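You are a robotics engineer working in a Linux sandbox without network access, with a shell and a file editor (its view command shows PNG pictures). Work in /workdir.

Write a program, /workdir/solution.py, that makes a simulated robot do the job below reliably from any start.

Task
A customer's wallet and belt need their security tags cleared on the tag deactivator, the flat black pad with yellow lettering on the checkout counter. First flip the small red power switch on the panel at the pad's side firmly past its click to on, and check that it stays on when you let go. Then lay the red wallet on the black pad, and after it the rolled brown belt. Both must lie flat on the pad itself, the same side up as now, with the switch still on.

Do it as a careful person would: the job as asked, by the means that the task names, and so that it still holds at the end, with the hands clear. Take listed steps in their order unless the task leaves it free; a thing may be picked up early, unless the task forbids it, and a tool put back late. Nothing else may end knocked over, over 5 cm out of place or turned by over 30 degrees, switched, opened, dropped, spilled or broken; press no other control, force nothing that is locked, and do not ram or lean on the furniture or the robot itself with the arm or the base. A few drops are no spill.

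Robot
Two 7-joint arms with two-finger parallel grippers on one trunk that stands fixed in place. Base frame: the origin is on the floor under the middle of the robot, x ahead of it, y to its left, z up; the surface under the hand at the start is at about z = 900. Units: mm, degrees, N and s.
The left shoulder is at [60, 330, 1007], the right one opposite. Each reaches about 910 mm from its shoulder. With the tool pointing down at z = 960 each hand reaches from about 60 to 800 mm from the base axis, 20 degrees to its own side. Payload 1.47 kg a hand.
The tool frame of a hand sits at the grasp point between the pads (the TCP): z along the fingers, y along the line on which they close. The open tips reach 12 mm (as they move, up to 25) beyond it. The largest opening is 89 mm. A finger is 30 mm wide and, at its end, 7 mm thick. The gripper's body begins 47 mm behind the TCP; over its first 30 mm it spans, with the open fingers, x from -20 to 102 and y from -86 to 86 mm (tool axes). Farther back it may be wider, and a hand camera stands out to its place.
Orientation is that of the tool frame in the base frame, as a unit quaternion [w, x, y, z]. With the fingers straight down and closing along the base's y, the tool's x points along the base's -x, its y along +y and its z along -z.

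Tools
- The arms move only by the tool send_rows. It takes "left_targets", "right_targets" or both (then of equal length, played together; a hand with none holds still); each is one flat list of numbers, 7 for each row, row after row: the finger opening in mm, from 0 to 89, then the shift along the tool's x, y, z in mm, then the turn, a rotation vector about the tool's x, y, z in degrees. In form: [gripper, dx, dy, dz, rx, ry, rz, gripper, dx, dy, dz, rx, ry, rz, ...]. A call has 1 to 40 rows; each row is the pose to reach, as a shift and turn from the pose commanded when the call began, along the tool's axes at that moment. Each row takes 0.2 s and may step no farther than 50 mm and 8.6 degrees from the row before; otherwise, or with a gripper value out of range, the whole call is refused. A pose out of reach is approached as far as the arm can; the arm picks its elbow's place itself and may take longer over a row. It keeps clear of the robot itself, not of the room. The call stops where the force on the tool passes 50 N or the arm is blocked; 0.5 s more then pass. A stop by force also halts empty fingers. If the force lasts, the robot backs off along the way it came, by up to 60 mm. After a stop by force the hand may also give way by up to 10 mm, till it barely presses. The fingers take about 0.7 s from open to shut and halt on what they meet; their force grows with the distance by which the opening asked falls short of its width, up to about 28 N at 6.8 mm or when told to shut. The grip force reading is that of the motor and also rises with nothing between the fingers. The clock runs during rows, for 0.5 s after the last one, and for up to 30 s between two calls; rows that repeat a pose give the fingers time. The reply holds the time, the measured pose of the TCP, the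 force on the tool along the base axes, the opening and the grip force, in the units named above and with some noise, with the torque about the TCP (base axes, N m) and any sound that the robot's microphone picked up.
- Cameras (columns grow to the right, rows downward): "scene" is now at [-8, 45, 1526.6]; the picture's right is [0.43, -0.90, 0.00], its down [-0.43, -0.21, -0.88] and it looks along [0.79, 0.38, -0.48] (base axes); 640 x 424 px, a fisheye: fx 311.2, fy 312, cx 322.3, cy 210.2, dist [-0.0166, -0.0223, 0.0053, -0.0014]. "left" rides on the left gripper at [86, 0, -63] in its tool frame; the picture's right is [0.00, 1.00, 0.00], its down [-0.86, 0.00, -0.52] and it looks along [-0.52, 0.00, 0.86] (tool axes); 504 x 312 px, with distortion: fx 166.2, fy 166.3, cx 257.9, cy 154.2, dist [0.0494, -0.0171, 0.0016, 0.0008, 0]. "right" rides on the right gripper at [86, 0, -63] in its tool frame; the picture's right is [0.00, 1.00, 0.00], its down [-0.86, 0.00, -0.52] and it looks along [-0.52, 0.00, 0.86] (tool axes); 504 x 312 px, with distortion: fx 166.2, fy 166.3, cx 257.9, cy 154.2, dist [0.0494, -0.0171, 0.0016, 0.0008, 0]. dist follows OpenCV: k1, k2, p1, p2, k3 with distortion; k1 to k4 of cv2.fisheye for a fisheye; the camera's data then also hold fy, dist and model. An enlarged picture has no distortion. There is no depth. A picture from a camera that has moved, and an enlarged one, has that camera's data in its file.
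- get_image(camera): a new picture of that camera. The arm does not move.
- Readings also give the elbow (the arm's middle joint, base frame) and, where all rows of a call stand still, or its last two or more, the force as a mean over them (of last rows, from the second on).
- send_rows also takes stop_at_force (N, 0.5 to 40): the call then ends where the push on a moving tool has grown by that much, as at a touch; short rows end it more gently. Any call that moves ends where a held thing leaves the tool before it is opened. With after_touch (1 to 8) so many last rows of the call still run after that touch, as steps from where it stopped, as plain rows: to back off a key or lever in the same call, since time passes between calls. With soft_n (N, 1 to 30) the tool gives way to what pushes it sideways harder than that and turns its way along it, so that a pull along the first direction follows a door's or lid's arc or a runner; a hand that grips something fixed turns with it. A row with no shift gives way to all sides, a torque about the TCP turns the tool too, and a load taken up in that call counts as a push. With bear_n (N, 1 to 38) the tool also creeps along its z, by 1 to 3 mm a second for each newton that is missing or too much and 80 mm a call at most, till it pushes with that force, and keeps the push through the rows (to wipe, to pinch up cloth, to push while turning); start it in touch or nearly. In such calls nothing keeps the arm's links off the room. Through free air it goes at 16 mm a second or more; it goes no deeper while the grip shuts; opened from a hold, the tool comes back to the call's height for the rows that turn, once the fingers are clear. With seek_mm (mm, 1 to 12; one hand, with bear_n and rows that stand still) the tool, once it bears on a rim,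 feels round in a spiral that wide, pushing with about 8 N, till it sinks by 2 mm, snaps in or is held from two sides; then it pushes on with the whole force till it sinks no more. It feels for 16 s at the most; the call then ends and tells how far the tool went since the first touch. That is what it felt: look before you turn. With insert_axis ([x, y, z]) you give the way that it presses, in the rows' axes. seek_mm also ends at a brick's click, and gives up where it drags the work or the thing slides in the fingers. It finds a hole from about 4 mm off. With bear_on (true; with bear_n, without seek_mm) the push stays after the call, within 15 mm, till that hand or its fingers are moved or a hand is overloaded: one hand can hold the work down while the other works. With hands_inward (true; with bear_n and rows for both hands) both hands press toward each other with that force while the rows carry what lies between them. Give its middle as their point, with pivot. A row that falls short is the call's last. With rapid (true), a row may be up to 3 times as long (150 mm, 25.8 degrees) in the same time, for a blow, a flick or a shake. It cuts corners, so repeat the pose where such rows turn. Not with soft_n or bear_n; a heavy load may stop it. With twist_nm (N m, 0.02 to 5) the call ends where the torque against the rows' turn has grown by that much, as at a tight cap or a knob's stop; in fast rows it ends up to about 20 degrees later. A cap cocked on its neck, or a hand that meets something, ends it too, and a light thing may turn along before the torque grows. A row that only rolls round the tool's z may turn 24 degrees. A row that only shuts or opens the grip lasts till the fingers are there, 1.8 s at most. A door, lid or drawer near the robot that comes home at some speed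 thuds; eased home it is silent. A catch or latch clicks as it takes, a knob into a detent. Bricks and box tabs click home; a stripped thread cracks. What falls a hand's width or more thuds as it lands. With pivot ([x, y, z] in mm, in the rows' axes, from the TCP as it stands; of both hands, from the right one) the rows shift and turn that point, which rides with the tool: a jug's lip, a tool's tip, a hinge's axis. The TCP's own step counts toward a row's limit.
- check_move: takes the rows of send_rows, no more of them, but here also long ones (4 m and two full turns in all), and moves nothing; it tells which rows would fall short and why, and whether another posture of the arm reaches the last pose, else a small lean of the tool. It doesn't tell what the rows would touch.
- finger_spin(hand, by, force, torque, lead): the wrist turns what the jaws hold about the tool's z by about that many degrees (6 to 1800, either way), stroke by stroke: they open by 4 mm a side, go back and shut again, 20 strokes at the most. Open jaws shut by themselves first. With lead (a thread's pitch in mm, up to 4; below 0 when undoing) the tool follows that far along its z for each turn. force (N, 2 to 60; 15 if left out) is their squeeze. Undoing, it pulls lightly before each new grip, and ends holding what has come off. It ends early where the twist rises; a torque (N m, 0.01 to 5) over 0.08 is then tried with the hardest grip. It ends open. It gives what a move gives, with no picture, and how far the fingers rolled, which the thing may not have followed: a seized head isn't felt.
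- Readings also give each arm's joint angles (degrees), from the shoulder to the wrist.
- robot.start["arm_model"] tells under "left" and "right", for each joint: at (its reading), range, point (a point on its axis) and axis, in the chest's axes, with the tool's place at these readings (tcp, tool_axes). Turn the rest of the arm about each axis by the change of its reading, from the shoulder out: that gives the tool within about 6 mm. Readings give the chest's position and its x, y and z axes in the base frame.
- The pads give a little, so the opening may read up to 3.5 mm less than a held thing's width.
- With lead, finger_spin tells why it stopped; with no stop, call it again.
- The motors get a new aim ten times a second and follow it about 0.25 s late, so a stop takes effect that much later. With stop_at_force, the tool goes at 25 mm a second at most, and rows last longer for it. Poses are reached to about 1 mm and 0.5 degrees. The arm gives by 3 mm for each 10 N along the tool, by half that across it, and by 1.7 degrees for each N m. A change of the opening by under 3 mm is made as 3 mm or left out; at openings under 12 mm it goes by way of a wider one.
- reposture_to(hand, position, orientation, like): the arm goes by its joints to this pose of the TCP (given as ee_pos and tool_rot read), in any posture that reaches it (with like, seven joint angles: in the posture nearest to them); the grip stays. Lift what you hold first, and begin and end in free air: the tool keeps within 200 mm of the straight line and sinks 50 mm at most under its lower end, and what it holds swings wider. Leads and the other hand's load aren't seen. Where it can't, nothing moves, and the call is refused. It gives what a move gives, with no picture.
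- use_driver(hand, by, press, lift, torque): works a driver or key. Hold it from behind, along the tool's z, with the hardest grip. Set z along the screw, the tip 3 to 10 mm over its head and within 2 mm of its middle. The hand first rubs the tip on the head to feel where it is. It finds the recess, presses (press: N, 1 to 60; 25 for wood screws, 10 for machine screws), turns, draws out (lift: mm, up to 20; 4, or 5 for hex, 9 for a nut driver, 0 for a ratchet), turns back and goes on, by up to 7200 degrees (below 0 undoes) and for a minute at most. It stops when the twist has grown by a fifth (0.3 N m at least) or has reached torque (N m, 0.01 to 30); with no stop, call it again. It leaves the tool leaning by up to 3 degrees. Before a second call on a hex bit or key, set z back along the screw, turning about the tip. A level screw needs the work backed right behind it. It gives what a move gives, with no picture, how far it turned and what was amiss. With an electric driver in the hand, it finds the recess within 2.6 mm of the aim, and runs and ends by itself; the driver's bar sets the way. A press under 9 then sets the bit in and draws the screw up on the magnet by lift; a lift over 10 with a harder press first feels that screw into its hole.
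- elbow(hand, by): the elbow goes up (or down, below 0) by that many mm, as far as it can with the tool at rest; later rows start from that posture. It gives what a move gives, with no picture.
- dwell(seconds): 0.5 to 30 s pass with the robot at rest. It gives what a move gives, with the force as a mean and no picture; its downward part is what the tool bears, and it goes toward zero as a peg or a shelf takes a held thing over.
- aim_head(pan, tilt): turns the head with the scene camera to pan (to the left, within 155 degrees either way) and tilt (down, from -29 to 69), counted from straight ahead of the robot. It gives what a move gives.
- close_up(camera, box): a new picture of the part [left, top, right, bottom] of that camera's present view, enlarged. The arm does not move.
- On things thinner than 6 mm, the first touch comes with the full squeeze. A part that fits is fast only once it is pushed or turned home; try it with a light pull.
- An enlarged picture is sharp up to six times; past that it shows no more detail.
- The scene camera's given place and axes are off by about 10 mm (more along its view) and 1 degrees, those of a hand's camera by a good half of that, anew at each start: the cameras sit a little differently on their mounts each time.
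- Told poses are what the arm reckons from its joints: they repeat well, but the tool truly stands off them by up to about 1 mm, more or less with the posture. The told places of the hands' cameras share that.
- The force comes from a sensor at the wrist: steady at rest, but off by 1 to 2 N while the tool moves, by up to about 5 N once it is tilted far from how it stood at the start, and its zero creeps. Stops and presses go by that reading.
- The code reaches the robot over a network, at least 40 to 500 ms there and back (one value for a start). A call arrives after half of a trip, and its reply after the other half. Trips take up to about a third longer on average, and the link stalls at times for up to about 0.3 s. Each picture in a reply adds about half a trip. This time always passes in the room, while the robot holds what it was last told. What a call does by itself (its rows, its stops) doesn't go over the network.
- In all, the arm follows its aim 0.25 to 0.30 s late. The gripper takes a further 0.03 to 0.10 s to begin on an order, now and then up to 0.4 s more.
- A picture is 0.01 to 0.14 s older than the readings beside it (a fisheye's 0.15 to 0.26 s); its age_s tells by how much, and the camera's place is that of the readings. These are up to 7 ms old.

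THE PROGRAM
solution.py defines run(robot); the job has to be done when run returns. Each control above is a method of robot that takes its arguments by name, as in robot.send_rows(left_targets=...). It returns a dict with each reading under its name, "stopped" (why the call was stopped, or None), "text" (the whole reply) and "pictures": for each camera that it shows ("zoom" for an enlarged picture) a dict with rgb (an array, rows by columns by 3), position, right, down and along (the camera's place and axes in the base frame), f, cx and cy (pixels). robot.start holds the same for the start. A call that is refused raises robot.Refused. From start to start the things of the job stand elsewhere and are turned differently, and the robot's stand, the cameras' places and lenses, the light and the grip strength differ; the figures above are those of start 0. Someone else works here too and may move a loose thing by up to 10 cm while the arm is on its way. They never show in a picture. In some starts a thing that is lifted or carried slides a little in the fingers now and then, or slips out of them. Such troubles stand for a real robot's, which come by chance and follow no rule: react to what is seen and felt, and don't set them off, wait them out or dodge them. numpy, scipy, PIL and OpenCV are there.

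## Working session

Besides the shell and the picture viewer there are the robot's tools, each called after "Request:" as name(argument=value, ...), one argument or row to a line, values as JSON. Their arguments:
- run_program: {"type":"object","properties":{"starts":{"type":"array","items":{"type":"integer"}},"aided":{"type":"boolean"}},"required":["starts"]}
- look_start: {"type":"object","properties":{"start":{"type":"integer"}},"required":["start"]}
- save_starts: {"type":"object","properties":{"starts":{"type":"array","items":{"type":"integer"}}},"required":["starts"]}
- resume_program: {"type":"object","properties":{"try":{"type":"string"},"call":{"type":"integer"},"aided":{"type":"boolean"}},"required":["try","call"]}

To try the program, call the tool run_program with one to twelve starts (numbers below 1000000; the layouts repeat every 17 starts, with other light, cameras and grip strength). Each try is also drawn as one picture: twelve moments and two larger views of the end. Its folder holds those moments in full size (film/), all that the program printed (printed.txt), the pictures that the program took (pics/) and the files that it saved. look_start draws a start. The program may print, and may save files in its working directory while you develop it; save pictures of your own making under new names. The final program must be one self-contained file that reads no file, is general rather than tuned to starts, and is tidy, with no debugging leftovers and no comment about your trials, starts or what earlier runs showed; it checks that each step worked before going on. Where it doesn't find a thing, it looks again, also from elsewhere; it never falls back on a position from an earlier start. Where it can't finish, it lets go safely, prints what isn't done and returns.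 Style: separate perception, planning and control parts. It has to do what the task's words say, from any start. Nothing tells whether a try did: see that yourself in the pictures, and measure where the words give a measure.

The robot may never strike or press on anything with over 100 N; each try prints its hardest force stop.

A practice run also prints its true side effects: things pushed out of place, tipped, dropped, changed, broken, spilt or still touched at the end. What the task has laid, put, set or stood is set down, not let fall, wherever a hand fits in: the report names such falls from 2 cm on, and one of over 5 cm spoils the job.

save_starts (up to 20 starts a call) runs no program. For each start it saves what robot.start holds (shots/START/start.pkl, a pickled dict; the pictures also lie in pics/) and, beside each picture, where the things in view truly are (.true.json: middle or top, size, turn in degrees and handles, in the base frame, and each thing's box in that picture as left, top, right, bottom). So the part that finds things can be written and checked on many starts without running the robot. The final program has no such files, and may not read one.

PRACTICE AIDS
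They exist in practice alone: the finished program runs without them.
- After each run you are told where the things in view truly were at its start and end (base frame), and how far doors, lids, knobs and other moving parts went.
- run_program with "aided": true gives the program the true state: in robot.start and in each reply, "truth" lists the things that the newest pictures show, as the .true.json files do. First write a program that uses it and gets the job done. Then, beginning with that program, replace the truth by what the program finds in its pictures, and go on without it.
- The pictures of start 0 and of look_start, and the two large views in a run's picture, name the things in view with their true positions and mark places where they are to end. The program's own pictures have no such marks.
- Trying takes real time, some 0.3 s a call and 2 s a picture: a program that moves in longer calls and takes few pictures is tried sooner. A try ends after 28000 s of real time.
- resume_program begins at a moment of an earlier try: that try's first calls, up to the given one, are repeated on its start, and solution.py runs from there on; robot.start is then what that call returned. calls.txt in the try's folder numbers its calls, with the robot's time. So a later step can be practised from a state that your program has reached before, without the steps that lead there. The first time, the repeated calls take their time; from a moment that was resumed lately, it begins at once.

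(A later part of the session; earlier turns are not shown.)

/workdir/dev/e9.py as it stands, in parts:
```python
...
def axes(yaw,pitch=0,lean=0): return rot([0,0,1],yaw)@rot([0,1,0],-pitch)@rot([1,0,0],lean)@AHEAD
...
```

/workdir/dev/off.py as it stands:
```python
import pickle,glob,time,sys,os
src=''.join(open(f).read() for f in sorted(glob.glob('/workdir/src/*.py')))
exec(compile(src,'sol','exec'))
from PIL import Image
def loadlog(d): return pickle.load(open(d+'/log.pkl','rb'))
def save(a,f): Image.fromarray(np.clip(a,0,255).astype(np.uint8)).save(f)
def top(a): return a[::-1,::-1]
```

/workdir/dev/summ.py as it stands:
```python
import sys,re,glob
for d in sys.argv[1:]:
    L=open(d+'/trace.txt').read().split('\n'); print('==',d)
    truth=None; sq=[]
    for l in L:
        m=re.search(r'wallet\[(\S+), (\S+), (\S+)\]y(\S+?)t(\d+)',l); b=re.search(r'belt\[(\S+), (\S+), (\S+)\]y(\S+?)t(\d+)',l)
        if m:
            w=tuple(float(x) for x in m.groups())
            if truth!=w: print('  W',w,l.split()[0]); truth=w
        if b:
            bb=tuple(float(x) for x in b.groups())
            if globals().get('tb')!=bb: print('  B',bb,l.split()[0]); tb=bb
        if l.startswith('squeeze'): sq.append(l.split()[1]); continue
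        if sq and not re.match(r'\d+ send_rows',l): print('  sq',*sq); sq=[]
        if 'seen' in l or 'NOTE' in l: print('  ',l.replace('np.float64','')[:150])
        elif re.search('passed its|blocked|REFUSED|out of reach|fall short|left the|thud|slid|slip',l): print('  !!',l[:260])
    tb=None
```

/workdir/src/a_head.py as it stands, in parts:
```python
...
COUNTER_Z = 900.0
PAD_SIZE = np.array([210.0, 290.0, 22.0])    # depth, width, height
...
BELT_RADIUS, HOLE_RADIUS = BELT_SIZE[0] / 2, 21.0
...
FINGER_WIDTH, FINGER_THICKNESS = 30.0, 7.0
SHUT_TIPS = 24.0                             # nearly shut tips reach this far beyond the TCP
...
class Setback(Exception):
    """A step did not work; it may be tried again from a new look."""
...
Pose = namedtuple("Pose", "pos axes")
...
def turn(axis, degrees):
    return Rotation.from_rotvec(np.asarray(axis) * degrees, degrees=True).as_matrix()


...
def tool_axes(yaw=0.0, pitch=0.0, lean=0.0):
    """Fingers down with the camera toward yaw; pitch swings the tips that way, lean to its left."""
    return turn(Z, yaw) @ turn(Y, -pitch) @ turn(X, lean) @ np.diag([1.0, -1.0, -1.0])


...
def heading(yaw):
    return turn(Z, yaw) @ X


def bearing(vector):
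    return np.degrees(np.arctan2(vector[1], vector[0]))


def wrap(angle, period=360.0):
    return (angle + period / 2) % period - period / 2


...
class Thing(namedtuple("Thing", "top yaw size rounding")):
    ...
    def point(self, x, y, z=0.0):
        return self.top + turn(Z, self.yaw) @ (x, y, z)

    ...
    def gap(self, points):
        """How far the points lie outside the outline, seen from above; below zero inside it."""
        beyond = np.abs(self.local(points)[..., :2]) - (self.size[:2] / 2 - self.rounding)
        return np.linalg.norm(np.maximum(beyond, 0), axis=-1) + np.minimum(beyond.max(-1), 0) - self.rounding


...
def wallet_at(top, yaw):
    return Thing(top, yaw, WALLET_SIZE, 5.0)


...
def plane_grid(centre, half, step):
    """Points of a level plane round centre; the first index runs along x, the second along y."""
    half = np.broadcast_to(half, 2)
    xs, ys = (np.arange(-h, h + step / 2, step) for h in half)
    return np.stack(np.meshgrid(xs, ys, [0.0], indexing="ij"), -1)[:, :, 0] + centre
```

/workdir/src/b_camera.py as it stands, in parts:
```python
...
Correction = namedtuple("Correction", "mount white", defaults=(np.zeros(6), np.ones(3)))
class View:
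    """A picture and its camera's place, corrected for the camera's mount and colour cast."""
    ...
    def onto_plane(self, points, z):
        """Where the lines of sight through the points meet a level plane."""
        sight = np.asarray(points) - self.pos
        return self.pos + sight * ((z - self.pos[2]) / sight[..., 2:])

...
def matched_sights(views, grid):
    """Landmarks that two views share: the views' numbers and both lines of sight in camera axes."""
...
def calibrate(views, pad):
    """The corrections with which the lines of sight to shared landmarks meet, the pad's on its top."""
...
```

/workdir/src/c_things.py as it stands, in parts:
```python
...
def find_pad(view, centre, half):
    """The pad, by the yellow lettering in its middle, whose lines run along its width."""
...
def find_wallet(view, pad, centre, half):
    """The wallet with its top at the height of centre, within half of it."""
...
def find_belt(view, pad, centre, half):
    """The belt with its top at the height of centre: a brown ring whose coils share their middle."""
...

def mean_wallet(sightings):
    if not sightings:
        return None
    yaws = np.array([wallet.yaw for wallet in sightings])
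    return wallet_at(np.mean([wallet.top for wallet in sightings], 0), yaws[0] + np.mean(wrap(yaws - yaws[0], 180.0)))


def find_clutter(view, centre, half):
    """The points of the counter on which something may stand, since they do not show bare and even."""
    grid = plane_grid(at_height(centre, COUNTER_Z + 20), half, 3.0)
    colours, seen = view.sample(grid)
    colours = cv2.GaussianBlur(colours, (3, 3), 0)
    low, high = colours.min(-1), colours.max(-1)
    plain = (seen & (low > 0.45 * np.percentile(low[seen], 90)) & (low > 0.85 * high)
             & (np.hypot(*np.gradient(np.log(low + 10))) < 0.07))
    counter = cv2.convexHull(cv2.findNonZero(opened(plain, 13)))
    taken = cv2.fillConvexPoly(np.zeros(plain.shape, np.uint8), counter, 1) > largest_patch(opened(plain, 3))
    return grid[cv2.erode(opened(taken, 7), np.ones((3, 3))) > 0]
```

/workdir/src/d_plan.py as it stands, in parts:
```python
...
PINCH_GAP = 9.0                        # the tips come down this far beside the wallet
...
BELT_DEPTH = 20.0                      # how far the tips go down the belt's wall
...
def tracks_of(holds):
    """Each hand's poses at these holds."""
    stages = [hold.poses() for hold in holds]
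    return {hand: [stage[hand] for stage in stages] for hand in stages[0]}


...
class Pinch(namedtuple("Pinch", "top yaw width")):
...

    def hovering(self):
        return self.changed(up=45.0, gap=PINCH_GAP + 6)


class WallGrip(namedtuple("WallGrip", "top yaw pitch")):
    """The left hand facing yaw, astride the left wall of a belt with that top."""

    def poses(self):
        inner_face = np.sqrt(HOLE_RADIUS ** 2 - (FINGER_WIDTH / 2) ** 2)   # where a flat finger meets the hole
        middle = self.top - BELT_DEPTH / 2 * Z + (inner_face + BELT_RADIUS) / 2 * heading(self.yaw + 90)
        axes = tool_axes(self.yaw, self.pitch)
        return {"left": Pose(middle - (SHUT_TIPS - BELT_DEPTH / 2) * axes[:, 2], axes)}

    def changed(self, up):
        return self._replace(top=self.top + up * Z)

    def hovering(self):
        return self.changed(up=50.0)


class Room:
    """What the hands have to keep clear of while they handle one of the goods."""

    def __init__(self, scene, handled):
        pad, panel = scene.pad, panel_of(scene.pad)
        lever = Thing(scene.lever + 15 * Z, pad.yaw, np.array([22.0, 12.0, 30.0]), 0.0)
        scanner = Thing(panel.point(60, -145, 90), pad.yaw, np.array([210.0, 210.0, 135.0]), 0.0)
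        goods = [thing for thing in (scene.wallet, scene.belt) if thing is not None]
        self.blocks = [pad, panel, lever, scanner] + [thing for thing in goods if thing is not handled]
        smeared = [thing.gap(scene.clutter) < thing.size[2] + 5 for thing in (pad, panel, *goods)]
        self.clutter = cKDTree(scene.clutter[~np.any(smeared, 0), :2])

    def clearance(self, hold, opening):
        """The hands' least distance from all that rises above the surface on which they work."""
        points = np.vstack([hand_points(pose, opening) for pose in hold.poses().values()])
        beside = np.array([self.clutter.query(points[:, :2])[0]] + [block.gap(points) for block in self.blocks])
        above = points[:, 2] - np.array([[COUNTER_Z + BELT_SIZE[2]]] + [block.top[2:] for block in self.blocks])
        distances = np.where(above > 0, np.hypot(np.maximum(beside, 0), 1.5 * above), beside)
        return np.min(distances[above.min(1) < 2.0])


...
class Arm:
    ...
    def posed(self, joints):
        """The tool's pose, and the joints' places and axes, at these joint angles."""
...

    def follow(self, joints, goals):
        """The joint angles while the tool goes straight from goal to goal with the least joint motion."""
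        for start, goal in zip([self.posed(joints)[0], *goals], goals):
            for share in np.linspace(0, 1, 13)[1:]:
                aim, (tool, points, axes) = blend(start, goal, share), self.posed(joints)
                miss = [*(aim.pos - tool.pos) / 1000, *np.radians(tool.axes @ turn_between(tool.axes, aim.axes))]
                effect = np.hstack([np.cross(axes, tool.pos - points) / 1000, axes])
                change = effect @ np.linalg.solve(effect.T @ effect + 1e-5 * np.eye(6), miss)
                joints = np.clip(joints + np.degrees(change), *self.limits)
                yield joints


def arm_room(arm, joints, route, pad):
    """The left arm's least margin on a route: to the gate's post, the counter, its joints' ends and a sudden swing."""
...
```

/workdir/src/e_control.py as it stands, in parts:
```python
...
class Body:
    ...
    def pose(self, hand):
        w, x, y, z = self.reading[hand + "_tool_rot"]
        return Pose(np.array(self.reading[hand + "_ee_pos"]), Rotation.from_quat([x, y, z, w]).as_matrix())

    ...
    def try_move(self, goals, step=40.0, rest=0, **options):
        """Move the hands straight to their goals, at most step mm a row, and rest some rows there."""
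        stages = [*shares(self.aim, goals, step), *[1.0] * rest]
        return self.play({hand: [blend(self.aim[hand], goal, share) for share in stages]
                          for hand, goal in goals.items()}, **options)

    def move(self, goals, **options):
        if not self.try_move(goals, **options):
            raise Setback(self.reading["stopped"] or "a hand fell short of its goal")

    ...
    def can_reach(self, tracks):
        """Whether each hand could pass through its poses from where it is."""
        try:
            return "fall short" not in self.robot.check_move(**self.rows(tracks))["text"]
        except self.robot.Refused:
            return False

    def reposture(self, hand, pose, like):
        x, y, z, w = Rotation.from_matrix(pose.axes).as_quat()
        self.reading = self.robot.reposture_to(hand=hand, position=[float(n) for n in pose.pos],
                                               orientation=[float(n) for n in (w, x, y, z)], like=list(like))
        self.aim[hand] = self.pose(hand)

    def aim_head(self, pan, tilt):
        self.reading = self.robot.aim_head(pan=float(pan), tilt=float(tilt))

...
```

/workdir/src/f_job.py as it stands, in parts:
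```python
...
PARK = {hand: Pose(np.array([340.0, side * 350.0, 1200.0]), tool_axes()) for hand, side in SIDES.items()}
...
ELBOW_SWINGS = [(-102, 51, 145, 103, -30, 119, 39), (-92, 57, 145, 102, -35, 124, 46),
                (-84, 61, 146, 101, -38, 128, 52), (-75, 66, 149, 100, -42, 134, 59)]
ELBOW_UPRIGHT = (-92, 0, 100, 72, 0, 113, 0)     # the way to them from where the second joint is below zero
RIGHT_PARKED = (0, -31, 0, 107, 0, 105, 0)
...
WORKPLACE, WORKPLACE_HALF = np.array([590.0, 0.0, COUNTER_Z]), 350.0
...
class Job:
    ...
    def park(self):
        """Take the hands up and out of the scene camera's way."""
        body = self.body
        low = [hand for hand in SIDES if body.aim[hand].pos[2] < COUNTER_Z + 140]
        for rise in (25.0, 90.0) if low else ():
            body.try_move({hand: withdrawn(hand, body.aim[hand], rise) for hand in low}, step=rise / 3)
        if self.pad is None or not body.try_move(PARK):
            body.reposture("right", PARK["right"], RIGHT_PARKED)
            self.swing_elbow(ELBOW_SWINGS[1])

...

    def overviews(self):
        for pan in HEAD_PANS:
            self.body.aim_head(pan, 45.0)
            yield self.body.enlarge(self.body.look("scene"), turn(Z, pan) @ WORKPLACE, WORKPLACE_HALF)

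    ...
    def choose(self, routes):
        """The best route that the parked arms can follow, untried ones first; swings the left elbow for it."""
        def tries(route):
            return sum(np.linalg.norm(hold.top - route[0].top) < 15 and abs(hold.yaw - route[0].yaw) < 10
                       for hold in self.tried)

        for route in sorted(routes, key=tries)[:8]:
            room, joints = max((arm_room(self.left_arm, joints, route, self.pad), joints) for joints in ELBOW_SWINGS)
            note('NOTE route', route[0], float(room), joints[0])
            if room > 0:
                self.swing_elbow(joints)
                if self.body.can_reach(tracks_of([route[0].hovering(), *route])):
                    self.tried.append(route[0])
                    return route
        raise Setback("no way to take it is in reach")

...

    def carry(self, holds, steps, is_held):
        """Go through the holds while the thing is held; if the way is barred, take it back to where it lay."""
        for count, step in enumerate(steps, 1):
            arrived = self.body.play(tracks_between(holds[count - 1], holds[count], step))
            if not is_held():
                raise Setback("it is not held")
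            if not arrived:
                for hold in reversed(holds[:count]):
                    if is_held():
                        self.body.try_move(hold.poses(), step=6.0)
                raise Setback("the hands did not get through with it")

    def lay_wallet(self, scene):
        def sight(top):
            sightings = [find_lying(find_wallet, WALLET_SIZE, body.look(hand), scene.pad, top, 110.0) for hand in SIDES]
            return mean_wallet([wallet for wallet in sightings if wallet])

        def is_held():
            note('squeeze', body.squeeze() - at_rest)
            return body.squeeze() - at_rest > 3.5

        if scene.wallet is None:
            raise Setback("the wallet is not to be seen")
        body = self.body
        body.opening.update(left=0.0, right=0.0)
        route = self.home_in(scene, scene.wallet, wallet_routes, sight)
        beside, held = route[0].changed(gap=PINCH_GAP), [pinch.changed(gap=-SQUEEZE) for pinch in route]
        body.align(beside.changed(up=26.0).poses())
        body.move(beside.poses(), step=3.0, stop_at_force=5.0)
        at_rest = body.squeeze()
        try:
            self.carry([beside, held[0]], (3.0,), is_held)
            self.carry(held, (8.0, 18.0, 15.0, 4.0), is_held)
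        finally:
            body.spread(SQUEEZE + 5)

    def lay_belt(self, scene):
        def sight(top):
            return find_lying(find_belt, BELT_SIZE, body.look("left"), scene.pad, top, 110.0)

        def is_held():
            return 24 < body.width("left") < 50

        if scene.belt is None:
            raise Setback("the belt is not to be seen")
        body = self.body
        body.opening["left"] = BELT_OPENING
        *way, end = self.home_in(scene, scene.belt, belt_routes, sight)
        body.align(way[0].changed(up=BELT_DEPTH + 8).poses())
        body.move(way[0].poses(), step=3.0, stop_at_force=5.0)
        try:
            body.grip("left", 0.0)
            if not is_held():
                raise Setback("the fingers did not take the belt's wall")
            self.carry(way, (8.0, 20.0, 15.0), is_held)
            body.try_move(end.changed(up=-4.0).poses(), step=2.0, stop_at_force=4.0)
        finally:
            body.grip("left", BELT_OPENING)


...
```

```bash
cd /workdir && grep -B3 -E "^(35|55) reposture" runs/025_start70/trace.txt | grep -E "send_rows|repost" | cut -c1-120; grep -E "^(31|32|30|51|50) send" runs/025_start70/trace.txt | cut -c1-120; cat > dev/t_cal3.py <<'E'
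exec(open('/workdir/dev/off.py').read())
np.set_printoptions(precision=1,suppress=True,linewidth=170)
def calib_views(L):
    i=[k for k,l in enumerate(L) if l['zoom']]
    vs=[View('scene',L[i[0]]['pic'])]+[View(l['camera'],l['pic']) for l in L[i[0]+1:i[1]] if l['camera']!='scene']
    return vs,L[i[1]:]
def belt_errors(L,corr,pad):
    out=[]
    for l in L:
        if l['camera']!='left' or l['zoom']: continue
        b=[t for t in l['truth'] if t['name']=='tagged belt']
        if not b: continue
        c=np.array(b[0]['centre'])+(0,0,15.); v=View('left',l['pic'],corr['left'])
        if np.linalg.norm(v.pos[:2]-c[:2])>110 or v.pos[2]>1080: continue
        B=find_belt(v,pad,c,30.)
        if B is not None: out.append(((B.top-c)@turn(Z,bearing(v.axes[:,0])+90))[:2])
    return np.array(out)
if __name__=='__main__':
  for d in sys.argv[1:]:
    vs,rest=calib_views(loadlog(d)); pad=find_pad(vs[0],WORKPLACE,500.)
    corr=calibrate(vs,pad); E=belt_errors(rest,corr,pad); E0=belt_errors(rest,{'left':Correction(white=corr['left'].white)},pad)
    pairs,_=matched_sights(vs,plane_grid(pad.point(-180, 0, -5), (340, 340), 0.8))
    print(d[-7:],len(pairs),corr['left'].mount,'err',E.mean(0) if len(E) else None,'raw',E0.mean(0) if len(E0) else None)
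E
python dev/t_cal3.py runs/025_* runs/024_start{52,54,57,58,60,61,63,64,65,67} runs/023_*
```

```text
35 reposture_to t 55.5 l[340.6, 349.8, 1199.9] F[0.0, 0.1, 0.0] o88.8/0.1 E[128, 563, 1179] J[-80.5, 63.1, 146.9, 100.6,
55 reposture_to t 89.0 l[339.9, 350.0, 1200.4] F[0.2, 0.0, 0.3] o0.0/16.0 E[59, 541, 1217] J[-98.5, 53.3, 145.0, 102.8, 
30 send_rows t 49.1 r[713.3, -95.2, 1097.8] F[0.2, 0.0, -1.2] o0.0/10.0 E[239, -259, 1234]  
31 send_rows t 52.9 l[341.1, 349.7, 1199.9] F[0.0, 0.0, 0.2] o88.8/0.0 E[137, 564, 1174] r[340.7, -349.6, 1200.4] F[-0.1
50 send_rows t 82.8 l[784.0, 111.1, 1072.2] F[0.5, 0.5, 1.5] o0.0/15.8 E[327, 343, 1138] r[762.5, -14.0, 1071.4] F[-0.4,
51 send_rows t 86.5 l[339.9, 350.1, 1199.2] F[0.1, 0.1, 0.3] o0.0/16.0 E[58, 542, 1216] r[340.8, -351.1, 1199.0] F[0.0, 
start51 633 [ 0.8 -1.4 -2.   0.2  0.2 -0.1] err [ 0.4 -0.1] raw [-1.9  1.4]
start61 1104 [ 3.9  2.2  5.  -0.4  0.2  0.4] err [ 0.2 -2.8] raw [4.5 2.4]
start64 671 [-1.1 -6.1 -3.4  0.2  0.7  0.3] err [0.9 0.2] raw [-6.2  1. ]
start70 410 [  6.2 -12.1   0.3  -2.1  -0.5  -0.5] err [ 3.9 -2.2] raw [-3.8  2.2]
start52 1009 [-0.9  1.5 -2.6 -0.5  0.2 -0.4] err [ 0.7 -0.4] raw [3.9 0.4]
start54 757 [ 3.4  5.3 -1.4 -0.3 -0.2  0.1] err [-1.1 -0.9] raw [6.  1.7]
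start57 796 [ 6.8  3.2 -5.2 -0.1 -0.7  0.6] err [-0.3 -0.2] raw [4.3 5.7]
start58 912 [ 3.5 -0.6  5.3 -0.   0.2  0.8] err [-0.3 -0.6] raw [-1.7  3.1]
start60 841 [ -3.2   1.  -11.3  -0.1   0.5  -0.5] err [ 0.9 -0.8] raw [ 3.  -0.3]
start61 1121 [ 3.   1.9  4.1 -0.5  0.2  0.5] err [ 0.8 -0.9] raw [4.4 2.1]
start63 839 [-2.   5.5  5.2 -0.2 -0.4 -0.3] err [0.  1.4] raw [ 6.8 -2.2]
start64 621 [-1.2 -6.  -3.8  0.2  0.7  0.2] err [0.7 0.9] raw [-6.2  1.6]
start65 688 [ 3.6  5.8 -6.6 -0.2 -0.1  0.1] err [-0.2  0.2] raw [7.1 4.5]
start67 697 [ 2.7  4.1 -4.7 -0.2  0.3 -0.3] err [-0.6 -0.5] raw [5.1 4.1]
start53 660 [  2.5   5.  -18.3  -0.1   0.5  -0.4] err [-0.3  0.6] raw [6.1 7.2]
start55 1237 [ 2.9  2.7  6.2 -0.   0.5  0.7] err [-0.6  1.3] raw [3.  4.7]
start56 757 [-1.8  0.4 -0.3 -0.2  0.6 -0. ] err [-0.2  0.3] raw [1.  0.2]
start59 783 [ -1.5  -0.4 -12.7  -0.    0.2  -0.1] err [0.1 0.9] raw [1.2 2.6]
start62 668 [-6.2 13.   0.1 -0.5 -0.7 -0.4] err [0.5 2.2] raw [15.6 -4.3]
start66 504 [-8.1  5.  -2.2 -0.4  0.7 -0.9] err [-0.1 -0.6] raw [ 6.1 -5.2]
```

```bash
cd /workdir && python - <<'E'
s=open('src/c_things.py').read()
a=s.index('def mean_wallet'); b=s.index('def find_clutter')
s=s[:a]+'''def at_true_height(pad, views, things):
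    """Two sightings of a thing, brought to where it lies or, if it rests on something else, to where they meet."""
    def tops(z):
        return [view.onto_plane(thing.top, z) for view, thing in zip(views, things)]

    on_the_counter = COUNTER_Z + things[0].size[2]
    meeting = min(on_the_counter + np.arange(36), key=lambda z: np.linalg.norm(np.subtract(*tops(z))))
    note('meeting', float(meeting - on_the_counter))
    lying = on_the_counter + PAD_SIZE[2] * (pad.gap(np.mean(tops(meeting), 0)) < 0)
    return [thing._replace(top=top) for thing, top in zip(things, tops(meeting if meeting > lying + 7 else lying))]


def wallet_from_above(pad, views, top):
    """The wallet near top, from the views of both hands."""
    wallets = [find_wallet(view, pad, top, 110.0) for view in views]
    if None in wallets:
        return None
    one, other = at_true_height(pad, views, wallets)
    return wallet_at((one.top + other.top) / 2, one.yaw + wrap(other.yaw - one.yaw, 180.0) / 2)


def belt_from_above(pad, views, top):
    """The belt near top, from two views of a hand that has rolled round it: the camera's error turns with the hand."""
    belts = [find_belt(view, pad, top, 110.0) for view in views]
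    if None in belts:
        return None
    one, other = at_true_height(pad, views, belts)
    roll = np.radians(bearing(views[1].axes[:, 0]) - bearing(views[0].axes[:, 0]))
    return other._replace(top=(one.top + other.top + np.cross(Z, other.top - one.top) / np.tan(roll / 2)) / 2)


'''+s[b:]
open('src/c_things.py','w').write(s)

s=open('src/d_plan.py').read()
s=s.replace('''    def hovering(self):
        return self.changed(up=45.0, gap=PINCH_GAP + 6)
''','''    def hovers(self):
        return [self.changed(up=45.0, gap=PINCH_GAP + 6)]
''')
a=s.index('class WallGrip'); b=s.index('class Room')
s=s[:a]+'''class WallGrip(namedtuple("WallGrip", "top yaw pitch roll", defaults=(0.0,))):
    """The left hand facing yaw, astride the left wall of a belt with that top, or rolled round that top."""

    def poses(self):
        inner_face = np.sqrt(HOLE_RADIUS ** 2 - (FINGER_WIDTH / 2) ** 2)   # where a flat finger meets the hole
        axes = tool_axes(self.yaw, self.pitch)
        place = ((inner_face + BELT_RADIUS) / 2 * heading(self.yaw + 90) - BELT_DEPTH / 2 * Z
                 - (SHUT_TIPS - BELT_DEPTH / 2) * axes[:, 2])
        roll = turn(-axes[:, 2], self.roll)
        return {"left": Pose(self.top + roll @ place, roll @ axes)}

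    def changed(self, up):
        return self._replace(top=self.top + up * Z)

    def hovers(self):
        hover = self.changed(up=50.0)
        return [hover._replace(roll=80.0 if self.yaw < -30 else -80.0), hover]


'''+s[b:]
s=s.replace('tracks_of([route[0].hovering(), *route])','tracks_of(route[0].hovers() + route)')
open('src/d_plan.py','w').write(s)

s=open('src/e_control.py').read()
s=s.replace('''    def aim_head(''','''    def bring_elbow_to(self, hand, z):
        self.reading = self.robot.elbow(hand=hand, by=float(z - self.reading[hand + "_elbow"][2]))
        self.aim[hand] = self.pose(hand)

    def aim_head(''')
open('src/e_control.py','w').write(s)

s=open('src/f_job.py').read()
a=s.index('        if self.pad is None or not body.try_move(PARK)'); b=s.index('    def overviews')
s=s[:a]+'''        if self.pad is None or not body.try_move(PARK) or body.joints("left")[1] < 0:
            body.reposture("right", PARK["right"], RIGHT_PARKED)
            body.reposture("left", self.left_arm.posed(np.array(ELBOW_UPRIGHT))[0], ELBOW_UPRIGHT)
            body.reposture("left", PARK["left"], ELBOW_SWINGS[1])

'''+s[b:]
a=s.index('        for route in sorted(routes, key=tries)'); b=s.index('    def carry(')
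s=s[:a]+'''        body, arm = self.body, self.left_arm
        for route in sorted(routes, key=tries)[:8]:
            room, joints = max((arm_room(arm, joints, route, self.pad), joints) for joints in ELBOW_SWINGS)
            if room > 0:
                body.bring_elbow_to("left", arm.elbow(joints)[2])
                note('NOTE route', route[0], float(room), joints[0], body.joints("left")[0], float(arm_room(arm, body.joints("left"), route, self.pad)))
                if (arm_room(arm, body.joints("left"), route, self.pad) > 0
                        and body.can_reach(tracks_of(route[0].hovers()[-1:] + route))):
                    self.tried.append(route[0])
                    return route
        raise Setback("no way to take it is in reach")

    def home_in(self, scene, thing, routes_for, find_from_above):
        """Hover over a thing and correct the route by what the hands' cameras show of it."""
        route = self.choose(routes_for(scene, thing))
        for _ in range(3):
            last, views = route[0], []
            for hover in last.hovers():
                self.body.try_move(hover.poses(), rest=2)
                views += map(self.body.look, hover.poses())
            seen = find_from_above(self.pad, views, last.top)
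            if seen is None:
                raise Setback("the hands' cameras do not show it")
            note('seen', seen.top, float(seen.yaw))
            route = min(routes_for(scene, seen), key=lambda route: abs(route[0].yaw - last.yaw), default=None)
            shift = np.linalg.norm(seen.top - last.top)
            if route is None or shift > 45 or abs(route[0].yaw - last.yaw) > 15:
                raise Setback("it has been moved")
            if shift < 10:
                return route
        raise Setback("it does not stay in one place")

'''+s[b:]
a=s.index('        def sight(top):\n            sightings'); b=s.index('        def is_held():\n            note')
s=s[:a]+s[b:]
a=s.index('        def sight(top):'); b=s.index('        def is_held():\n            return 24')
s=s[:a]+s[b:]
s=s.replace('wallet_routes, sight)','wallet_routes, wallet_from_above)').replace('belt_routes, sight)','belt_routes, belt_from_above)')
s=s.replace('''        body.move(way[0].poses(), step=3.0, stop_at_force=5.0)
''','''        body.try_move(way[0].poses(), step=3.0, stop_at_force=5.0)
        short = body.pose("left").pos[2] - way[0].poses()["left"].pos[2]
        if short > BELT_DEPTH / 2:
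            raise Setback("the finger did not go into the belt's hole")
        way[0] = way[0].changed(up=short)
''')
open('src/f_job.py','w').write(s)
s=open('src/d_plan.py').read()
s=s.replace('''    def follow(self, joints, goals):''','''    def elbow(self, joints):
        return self.posed(joints)[1][3]

    def follow(self, joints, goals):''')
open('src/d_plan.py','w').write(s)
s=open('dev/summ.py').read()
s=s.replace("if 'seen' in l or 'NOTE' in l:","if 'seen' in l or 'NOTE' in l or 'meeting' in l:")
open('dev/summ.py','w').write(s)
E
cat > /tmp/t.py <<'E'
exec(open('/workdir/dev/t_cal3.py').read().split("if __name__")[0])
M=[]
def note(*a): M.append(a[1])
for d in sorted(glob.glob('runs/02[345]_*')):
    vs,rest=calib_views(loadlog(d)); pad=find_pad(vs[0],WORKPLACE,500.); corr=calibrate(vs,pad)
    for l,m in zip(rest,rest[1:]):
        if l['camera']=='left' and m['camera']=='right' and m['n']==l['n']+1:
            w=[t for t in l['truth'] if t['name']=='tagged wallet'][0]; c=np.array(w['centre'])+(0,0,10.)
            V=[View(k['camera'],k['pic'],corr[k['camera']]) for k in (l,m)]
            if np.linalg.norm(V[0].pos+V[1].pos-2*c)>400: continue
            W=wallet_from_above(pad,V,c); print(d[-2:],M[-1],None if W is None else (W.top-c)[:2],end='; ')
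E
python /tmp/t.py
```

```text
53 0.0 [-1.4  0.1]; 55 0.0 [-0.   0.1]; 55 0.0 [-0.4 -0.1]; 56 0.0 [-0.9 -2.5]; 56 0.0 [-1.7 -3.2]; 59 0.0 [ 0.  -0.7]; 62 0.0 [-1.2  1.5]; 66 0.0 [0.9 1.8]; 51 0.0 [ 4.2 -2.2]; 51 0.0 [ 0.7 -1.1]; 52 2.0 [7.4 3. ]; 54 0.0 [ 0.2 -0.4]; 57 0.0 [-0.   0.8]; 58 0.0 [-1.  -1.2]; 60 0.0 [-0.2 -1.3]; 61 0.0 [-0.8 -2.3]; 63 0.0 [0.1 4.5]; 64 0.0 [-0.4 -0.3]; 65 0.0 [-1.4  0.1]; 67 0.0 [-0.3  0.8]; 51 0.0 [ 0.5 -1.1]; 61 0.0 [-0.7 -2.4]; 64 0.0 [1.7 0.4]; 64 0.0 [-0.3  0.6]; 70 0.0 [2.2 0.9]; 
```

```bash
cd /workdir && wc -l src/*.py && cat src/a_head.py src/b_camera.py
```

```text
  148 src/a_head.py
  134 src/b_camera.py
  186 src/c_things.py
  223 src/d_plan.py
  113 src/e_control.py
  234 src/f_job.py
 1038 total
"""Switch the tag deactivator on, then lay the wallet and the belt on its pad.

The wallet is wider than a gripper opens, so both hands carry it between their shut
fingertips. The belt is taken by its wall, with one finger in its hole.

Parts: geometry, perception (pictures to places), planning (places to poses),
control (poses to rows), and the job that ties them together. Units: mm, degrees, N.
"""
from collections import namedtuple
from itertools import chain, combinations, product

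import cv2
import numpy as np
from scipy.optimize import least_squares, minimize
from scipy.spatial import cKDTree
from scipy.spatial.transform import Rotation

# The things of the job.
COUNTER_Z = 900.0
PAD_SIZE = np.array([210.0, 290.0, 22.0])    # depth, width, height
PANEL_SIZE = np.array([210.0, 58.0, 46.0])
LEVER_HEIGHT = 68.0                          # middle of the switch's lever over the counter
WALLET_SIZE = np.array([114.0, 90.0, 19.0])
BELT_SIZE = np.array([94.0, 94.0, 32.0])
BELT_RADIUS, HOLE_RADIUS = BELT_SIZE[0] / 2, 21.0
GATE_POST = (-1010.0, 370.0)                 # seen from the pad; it stands close behind the left shoulder

# The robot.
SIDES = {"left": 1, "right": -1}
WIDE_OPEN = 89.0
FINGER_WIDTH, FINGER_THICKNESS = 30.0, 7.0
SHUT_TIPS = 24.0                             # nearly shut tips reach this far beyond the TCP
SHOULDER = np.array([60.0, 330.0, 1007.0])   # the left one
ARM_LENGTH = 649.0                           # from the shoulder to the wrist's last bend ...
WRIST_BACK, WRIST_ASIDE = 247.0, 76.0        # ... which lies this far behind and beside the TCP
MAX_ROWS = 40


class Setback(Exception):
    """A step did not work; it may be tried again from a new look."""


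# ----------------------------------------------------------------------------------------
# Geometry
# ----------------------------------------------------------------------------------------

Pose = namedtuple("Pose", "pos axes")
X, Y, Z = np.eye(3)


def turn(axis, degrees):
    return Rotation.from_rotvec(np.asarray(axis) * degrees, degrees=True).as_matrix()


def turn_between(axes, other):
    """The rotation vector, about the first axes, that leads to the other axes."""
    return Rotation.from_matrix(axes.T @ other).as_rotvec(degrees=True)


def tool_axes(yaw=0.0, pitch=0.0, lean=0.0):
    """Fingers down with the camera toward yaw; pitch swings the tips that way, lean to its left."""
    return turn(Z, yaw) @ turn(Y, -pitch) @ turn(X, lean) @ np.diag([1.0, -1.0, -1.0])


def blend(start, goal, share):
    """The pose at that share of the straight way from start to goal."""
    return Pose(start.pos + share * (goal.pos - start.pos),
                start.axes @ turn(turn_between(start.axes, goal.axes), share))


def shares(starts, goals, step):
    """Shares of the way from some poses to others, at most step mm and 8 degrees apart."""
    count = 1 + int(max(max(np.linalg.norm(goal.pos - starts[hand].pos) / step,
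                            np.linalg.norm(turn_between(starts[hand].axes, goal.axes)) / 8.0)
                        for hand, goal in goals.items()))
    return np.arange(1, count + 1) / count


def heading(yaw):
    return turn(Z, yaw) @ X


def bearing(vector):
    return np.degrees(np.arctan2(vector[1], vector[0]))


def wrap(angle, period=360.0):
    return (angle + period / 2) % period - period / 2


def at_height(point, z):
    return np.array([point[0], point[1], z], float)


def unit(vectors):
    return vectors / np.linalg.norm(vectors, axis=-1, keepdims=True)


class Thing(namedtuple("Thing", "top yaw size rounding")):
    """A level block with rounded corners, placed by the middle of its top."""

    def point(self, x, y, z=0.0):
        return self.top + turn(Z, self.yaw) @ (x, y, z)

    def local(self, points):
        return (np.asarray(points) - self.top) @ turn(Z, self.yaw)

    def outline(self):
        corners = np.where(COMPASS < 0, -1, 1) * (*(self.size[:2] / 2 - self.rounding), 0.0)
        return self.top + (corners + self.rounding * COMPASS) @ turn(Z, self.yaw).T

    def gap(self, points):
        """How far the points lie outside the outline, seen from above; below zero inside it."""
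        beyond = np.abs(self.local(points)[..., :2]) - (self.size[:2] / 2 - self.rounding)
        return np.linalg.norm(np.maximum(beyond, 0), axis=-1) + np.minimum(beyond.max(-1), 0) - self.rounding


COMPASS = np.array([heading(yaw) for yaw in range(5, 360, 10)])


def pad_at(top, yaw):
    return Thing(top, yaw, PAD_SIZE, 0.0)


def wallet_at(top, yaw):
    return Thing(top, yaw, WALLET_SIZE, 5.0)


def belt_at(top, buckle=0.0):
    return Thing(top, buckle, BELT_SIZE, BELT_RADIUS)


def panel_of(pad):
    return Thing(pad.point(0, -(PAD_SIZE[1] + PANEL_SIZE[1]) / 2, PANEL_SIZE[2] - PAD_SIZE[2]),
                 pad.yaw, PANEL_SIZE, 0.0)


def counter_of(pad):
    return Thing(pad.point(-180, -270, -PAD_SIZE[2]), pad.yaw, np.array([660.0, 1000.0, COUNTER_Z]), 0.0)


def plane_grid(centre, half, step):
    """Points of a level plane round centre; the first index runs along x, the second along y."""
    half = np.broadcast_to(half, 2)
    xs, ys = (np.arange(-h, h + step / 2, step) for h in half)
    return np.stack(np.meshgrid(xs, ys, [0.0], indexing="ij"), -1)[:, :, 0] + centre


# ----------------------------------------------------------------------------------------
# Perception: cameras
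# ----------------------------------------------------------------------------------------

Correction = namedtuple("Correction", "mount white", defaults=(np.zeros(6), np.ones(3)))


class View:
    """A picture and its camera's place, corrected for the camera's mount and colour cast."""

    def __init__(self, camera, picture, correction=Correction()):
        self.camera, self.picture = camera, picture
        self.rgb = (picture["rgb"] / correction.white).astype(np.float32)
        told = np.stack([picture["right"], picture["down"], picture["along"]], 1)
        self.pos = picture["position"] + told @ correction.mount[:3]
        self.axes = told @ turn(correction.mount[3:], 1.0)

    def pixels(self, points):
        picture = self.picture
        x, y, z = np.moveaxis((np.asarray(points) - self.pos) @ self.axes, -1, 0)
        dist = picture.get("dist", np.zeros(5))
        if picture.get("model") == "fisheye":
            radius = np.maximum(np.hypot(x, y), 1e-9)
            angle = np.arctan2(radius, z)
            scale = angle * np.polyval([*dist[::-1], 1.0], angle ** 2) / radius
            x, y = x * scale, y * scale
        else:
            x, y = np.clip(np.array([x, y]) / np.maximum(z, 1e-3), -2.0, 2.0)
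            k1, k2, p1, p2, k3 = dist
            r2 = x * x + y * y
            scale = np.polyval([k3, k2, k1, 1.0], r2)
            x, y = (x * scale + 2 * p1 * x * y + p2 * (r2 + 2 * x * x),
                    y * scale + 2 * p2 * x * y + p1 * (r2 + 2 * y * y))
        return np.stack([picture["cx"] + picture["f"] * x,
                         picture["cy"] + picture.get("fy", picture["f"]) * y], -1)

    def sample(self, grid):
        """The colours at a grid of points, and which of the points the picture holds."""
        u, v = np.moveaxis(self.pixels(grid).astype(np.float32), -1, 0)
        height, width = self.rgb.shape[:2]
        seen = (u >= 1) & (u <= width - 2) & (v >= 1) & (v <= height - 2)
        seen &= unit(grid - self.pos) @ self.axes[:, 2] > 0.5
        return cv2.remap(self.rgb, u, v, cv2.INTER_LINEAR, borderMode=cv2.BORDER_REPLICATE), seen

    def onto_plane(self, points, z):
        """Where the lines of sight through the points meet a level plane."""
        sight = np.asarray(points) - self.pos
        return self.pos + sight * ((z - self.pos[2]) / sight[..., 2:])

    def box_round(self, centre, half):
        """The part of the picture that shows a level patch, as close_up wants it."""
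        pixels = self.pixels(plane_grid(centre, half, np.min(half) / 2)).reshape(-1, 2)
        size = np.array(self.rgb.shape[1::-1])
        low = np.clip(pixels.min(0), 0, size - 24)
        high = np.clip(pixels.max(0), low + 24, size)
        return [int(edge) for edge in (*low, *high)]


def landmarks(view, grid):
    """Distinct spots of a picture, laid flat on a plane: their places and descriptions."""
    colours, seen = view.sample(grid)
    if view.camera != "scene":
        sight = unit(grid - view.pos) @ view.axes
        seen &= sight[..., 1] < 0.15 * sight[..., 2]          # the gripper fills the rest
        seen &= np.linalg.norm(grid - view.pos, axis=-1) < 500
    grey = cv2.cvtColor(colours, cv2.COLOR_RGB2GRAY).clip(0, 255).astype(np.uint8)
    sift = cv2.SIFT_create(contrastThreshold=0.015, enable_precise_upscale=True)
    spots = [spot for spot in sift.detect(grey, seen.astype(np.uint8)) if spot.size < 14]
    spots, descriptions = sift.compute(grey, spots)
    step = grid[1, 0, 0] - grid[0, 0, 0]
    places = [grid[0, 0] + step * np.array([spot.pt[1], spot.pt[0], 0.0]) for spot in spots]
    return np.array(places), descriptions


def matched_sights(views, grid):
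    """Landmarks that two views share: the views' numbers and both lines of sight in camera axes."""
    marks = [landmarks(view, grid) for view in views]
    pairs, sights = [], []
    for i, j in combinations(range(len(views)), 2):
        if min(len(marks[i][0]), len(marks[j][0])) < 2 or np.linalg.norm(views[i].pos - views[j].pos) < 40:
            continue
        for best, second in cv2.BFMatcher().knnMatch(marks[i][1], marks[j][1], k=2):
            first, other = marks[i][0][best.queryIdx], marks[j][0][best.trainIdx]
            if best.distance < 0.75 * second.distance and np.linalg.norm(first - other) < 70:
                pairs.append((i, j))
                sights.append([(first - views[i].pos) @ views[i].axes, (other - views[j].pos) @ views[j].axes])
    return np.array(pairs), unit(np.array(sights).reshape(-1, 2, 3))


def white_of(views):
    """The colour that a camera gives to light grey things."""
    colours = np.concatenate([view.picture["rgb"][::4, ::4].reshape(-1, 3) for view in views]).astype(float)
    low, high = colours.min(1), colours.max(1)
    greys = colours[(low > 0.75 * high) & (low > 80) & (high < 250)]
    return np.median(greys / greys.mean(1, keepdims=True), 0) if len(greys) else np.ones(3)


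def calibrate(views, pad):
    """The corrections with which the lines of sight to shared landmarks meet, the pad's on its top."""
    cameras = sorted({view.camera for view in views})
    pairs, sights = matched_sights(views, plane_grid(pad.point(-180, 0, -5), (340, 340), 0.8))
    if len(pairs) < 100:
        raise Setback("the cameras share too few landmarks")
    which = np.array([cameras.index(view.camera) for view in views])
    places, frames = np.array([view.pos for view in views]), np.array([view.axes for view in views])
    usual = np.tile([10.0, 10.0, 10.0, 1.0, 1.0, 1.0], len(cameras))

    def meetings(errors):
        """By how much each two lines of sight miss each other, and where."""
        errors = errors.reshape(-1, 6)[which]
        starts = places + np.einsum("nij,nj->ni", frames, errors[:, :3])
        turned = frames @ Rotation.from_rotvec(errors[:, 3:], degrees=True).as_matrix()
        way, other_way = np.einsum("npij,npj->pni", turned[pairs], sights)
        between = starts[pairs[:, 1]] - starts[pairs[:, 0]]
        normal = np.cross(way, other_way)
        depth = np.sum(np.cross(between, other_way) * normal, 1) / np.sum(normal * normal, 1)
        return np.sum(between * unit(normal), 1), starts[pairs[:, 0]] + depth[:, None] * way

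    def misses(errors, on_pad):
        apart, points = meetings(errors)
        return np.concatenate([apart, 0.5 * (points[on_pad, 2] - pad.top[2]), 0.3 * errors / usual])

    errors, on_pad = np.zeros(len(usual)), np.zeros(len(pairs), bool)
    for tolerance in (8.0, 2.0, 1.0, 0.5):
        errors = least_squares(misses, errors, args=(on_pad,), loss="cauchy", f_scale=tolerance, x_scale=usual).x
        apart, points = meetings(errors)
        on_pad = np.all(np.abs(pad.local(points)) < (*PAD_SIZE[:2] / 2 + 10, 15), 1)
    for number, camera in enumerate(cameras):
        if np.sum((np.abs(apart) < 1.0) & (which[pairs] == number).any(1)) < 30:
            raise Setback(f"the {camera} camera could not be calibrated")
    return {camera: Correction(mount, white_of([view for view in views if view.camera == camera]))
            for camera, mount in zip(cameras, errors.reshape(-1, 6))}
```

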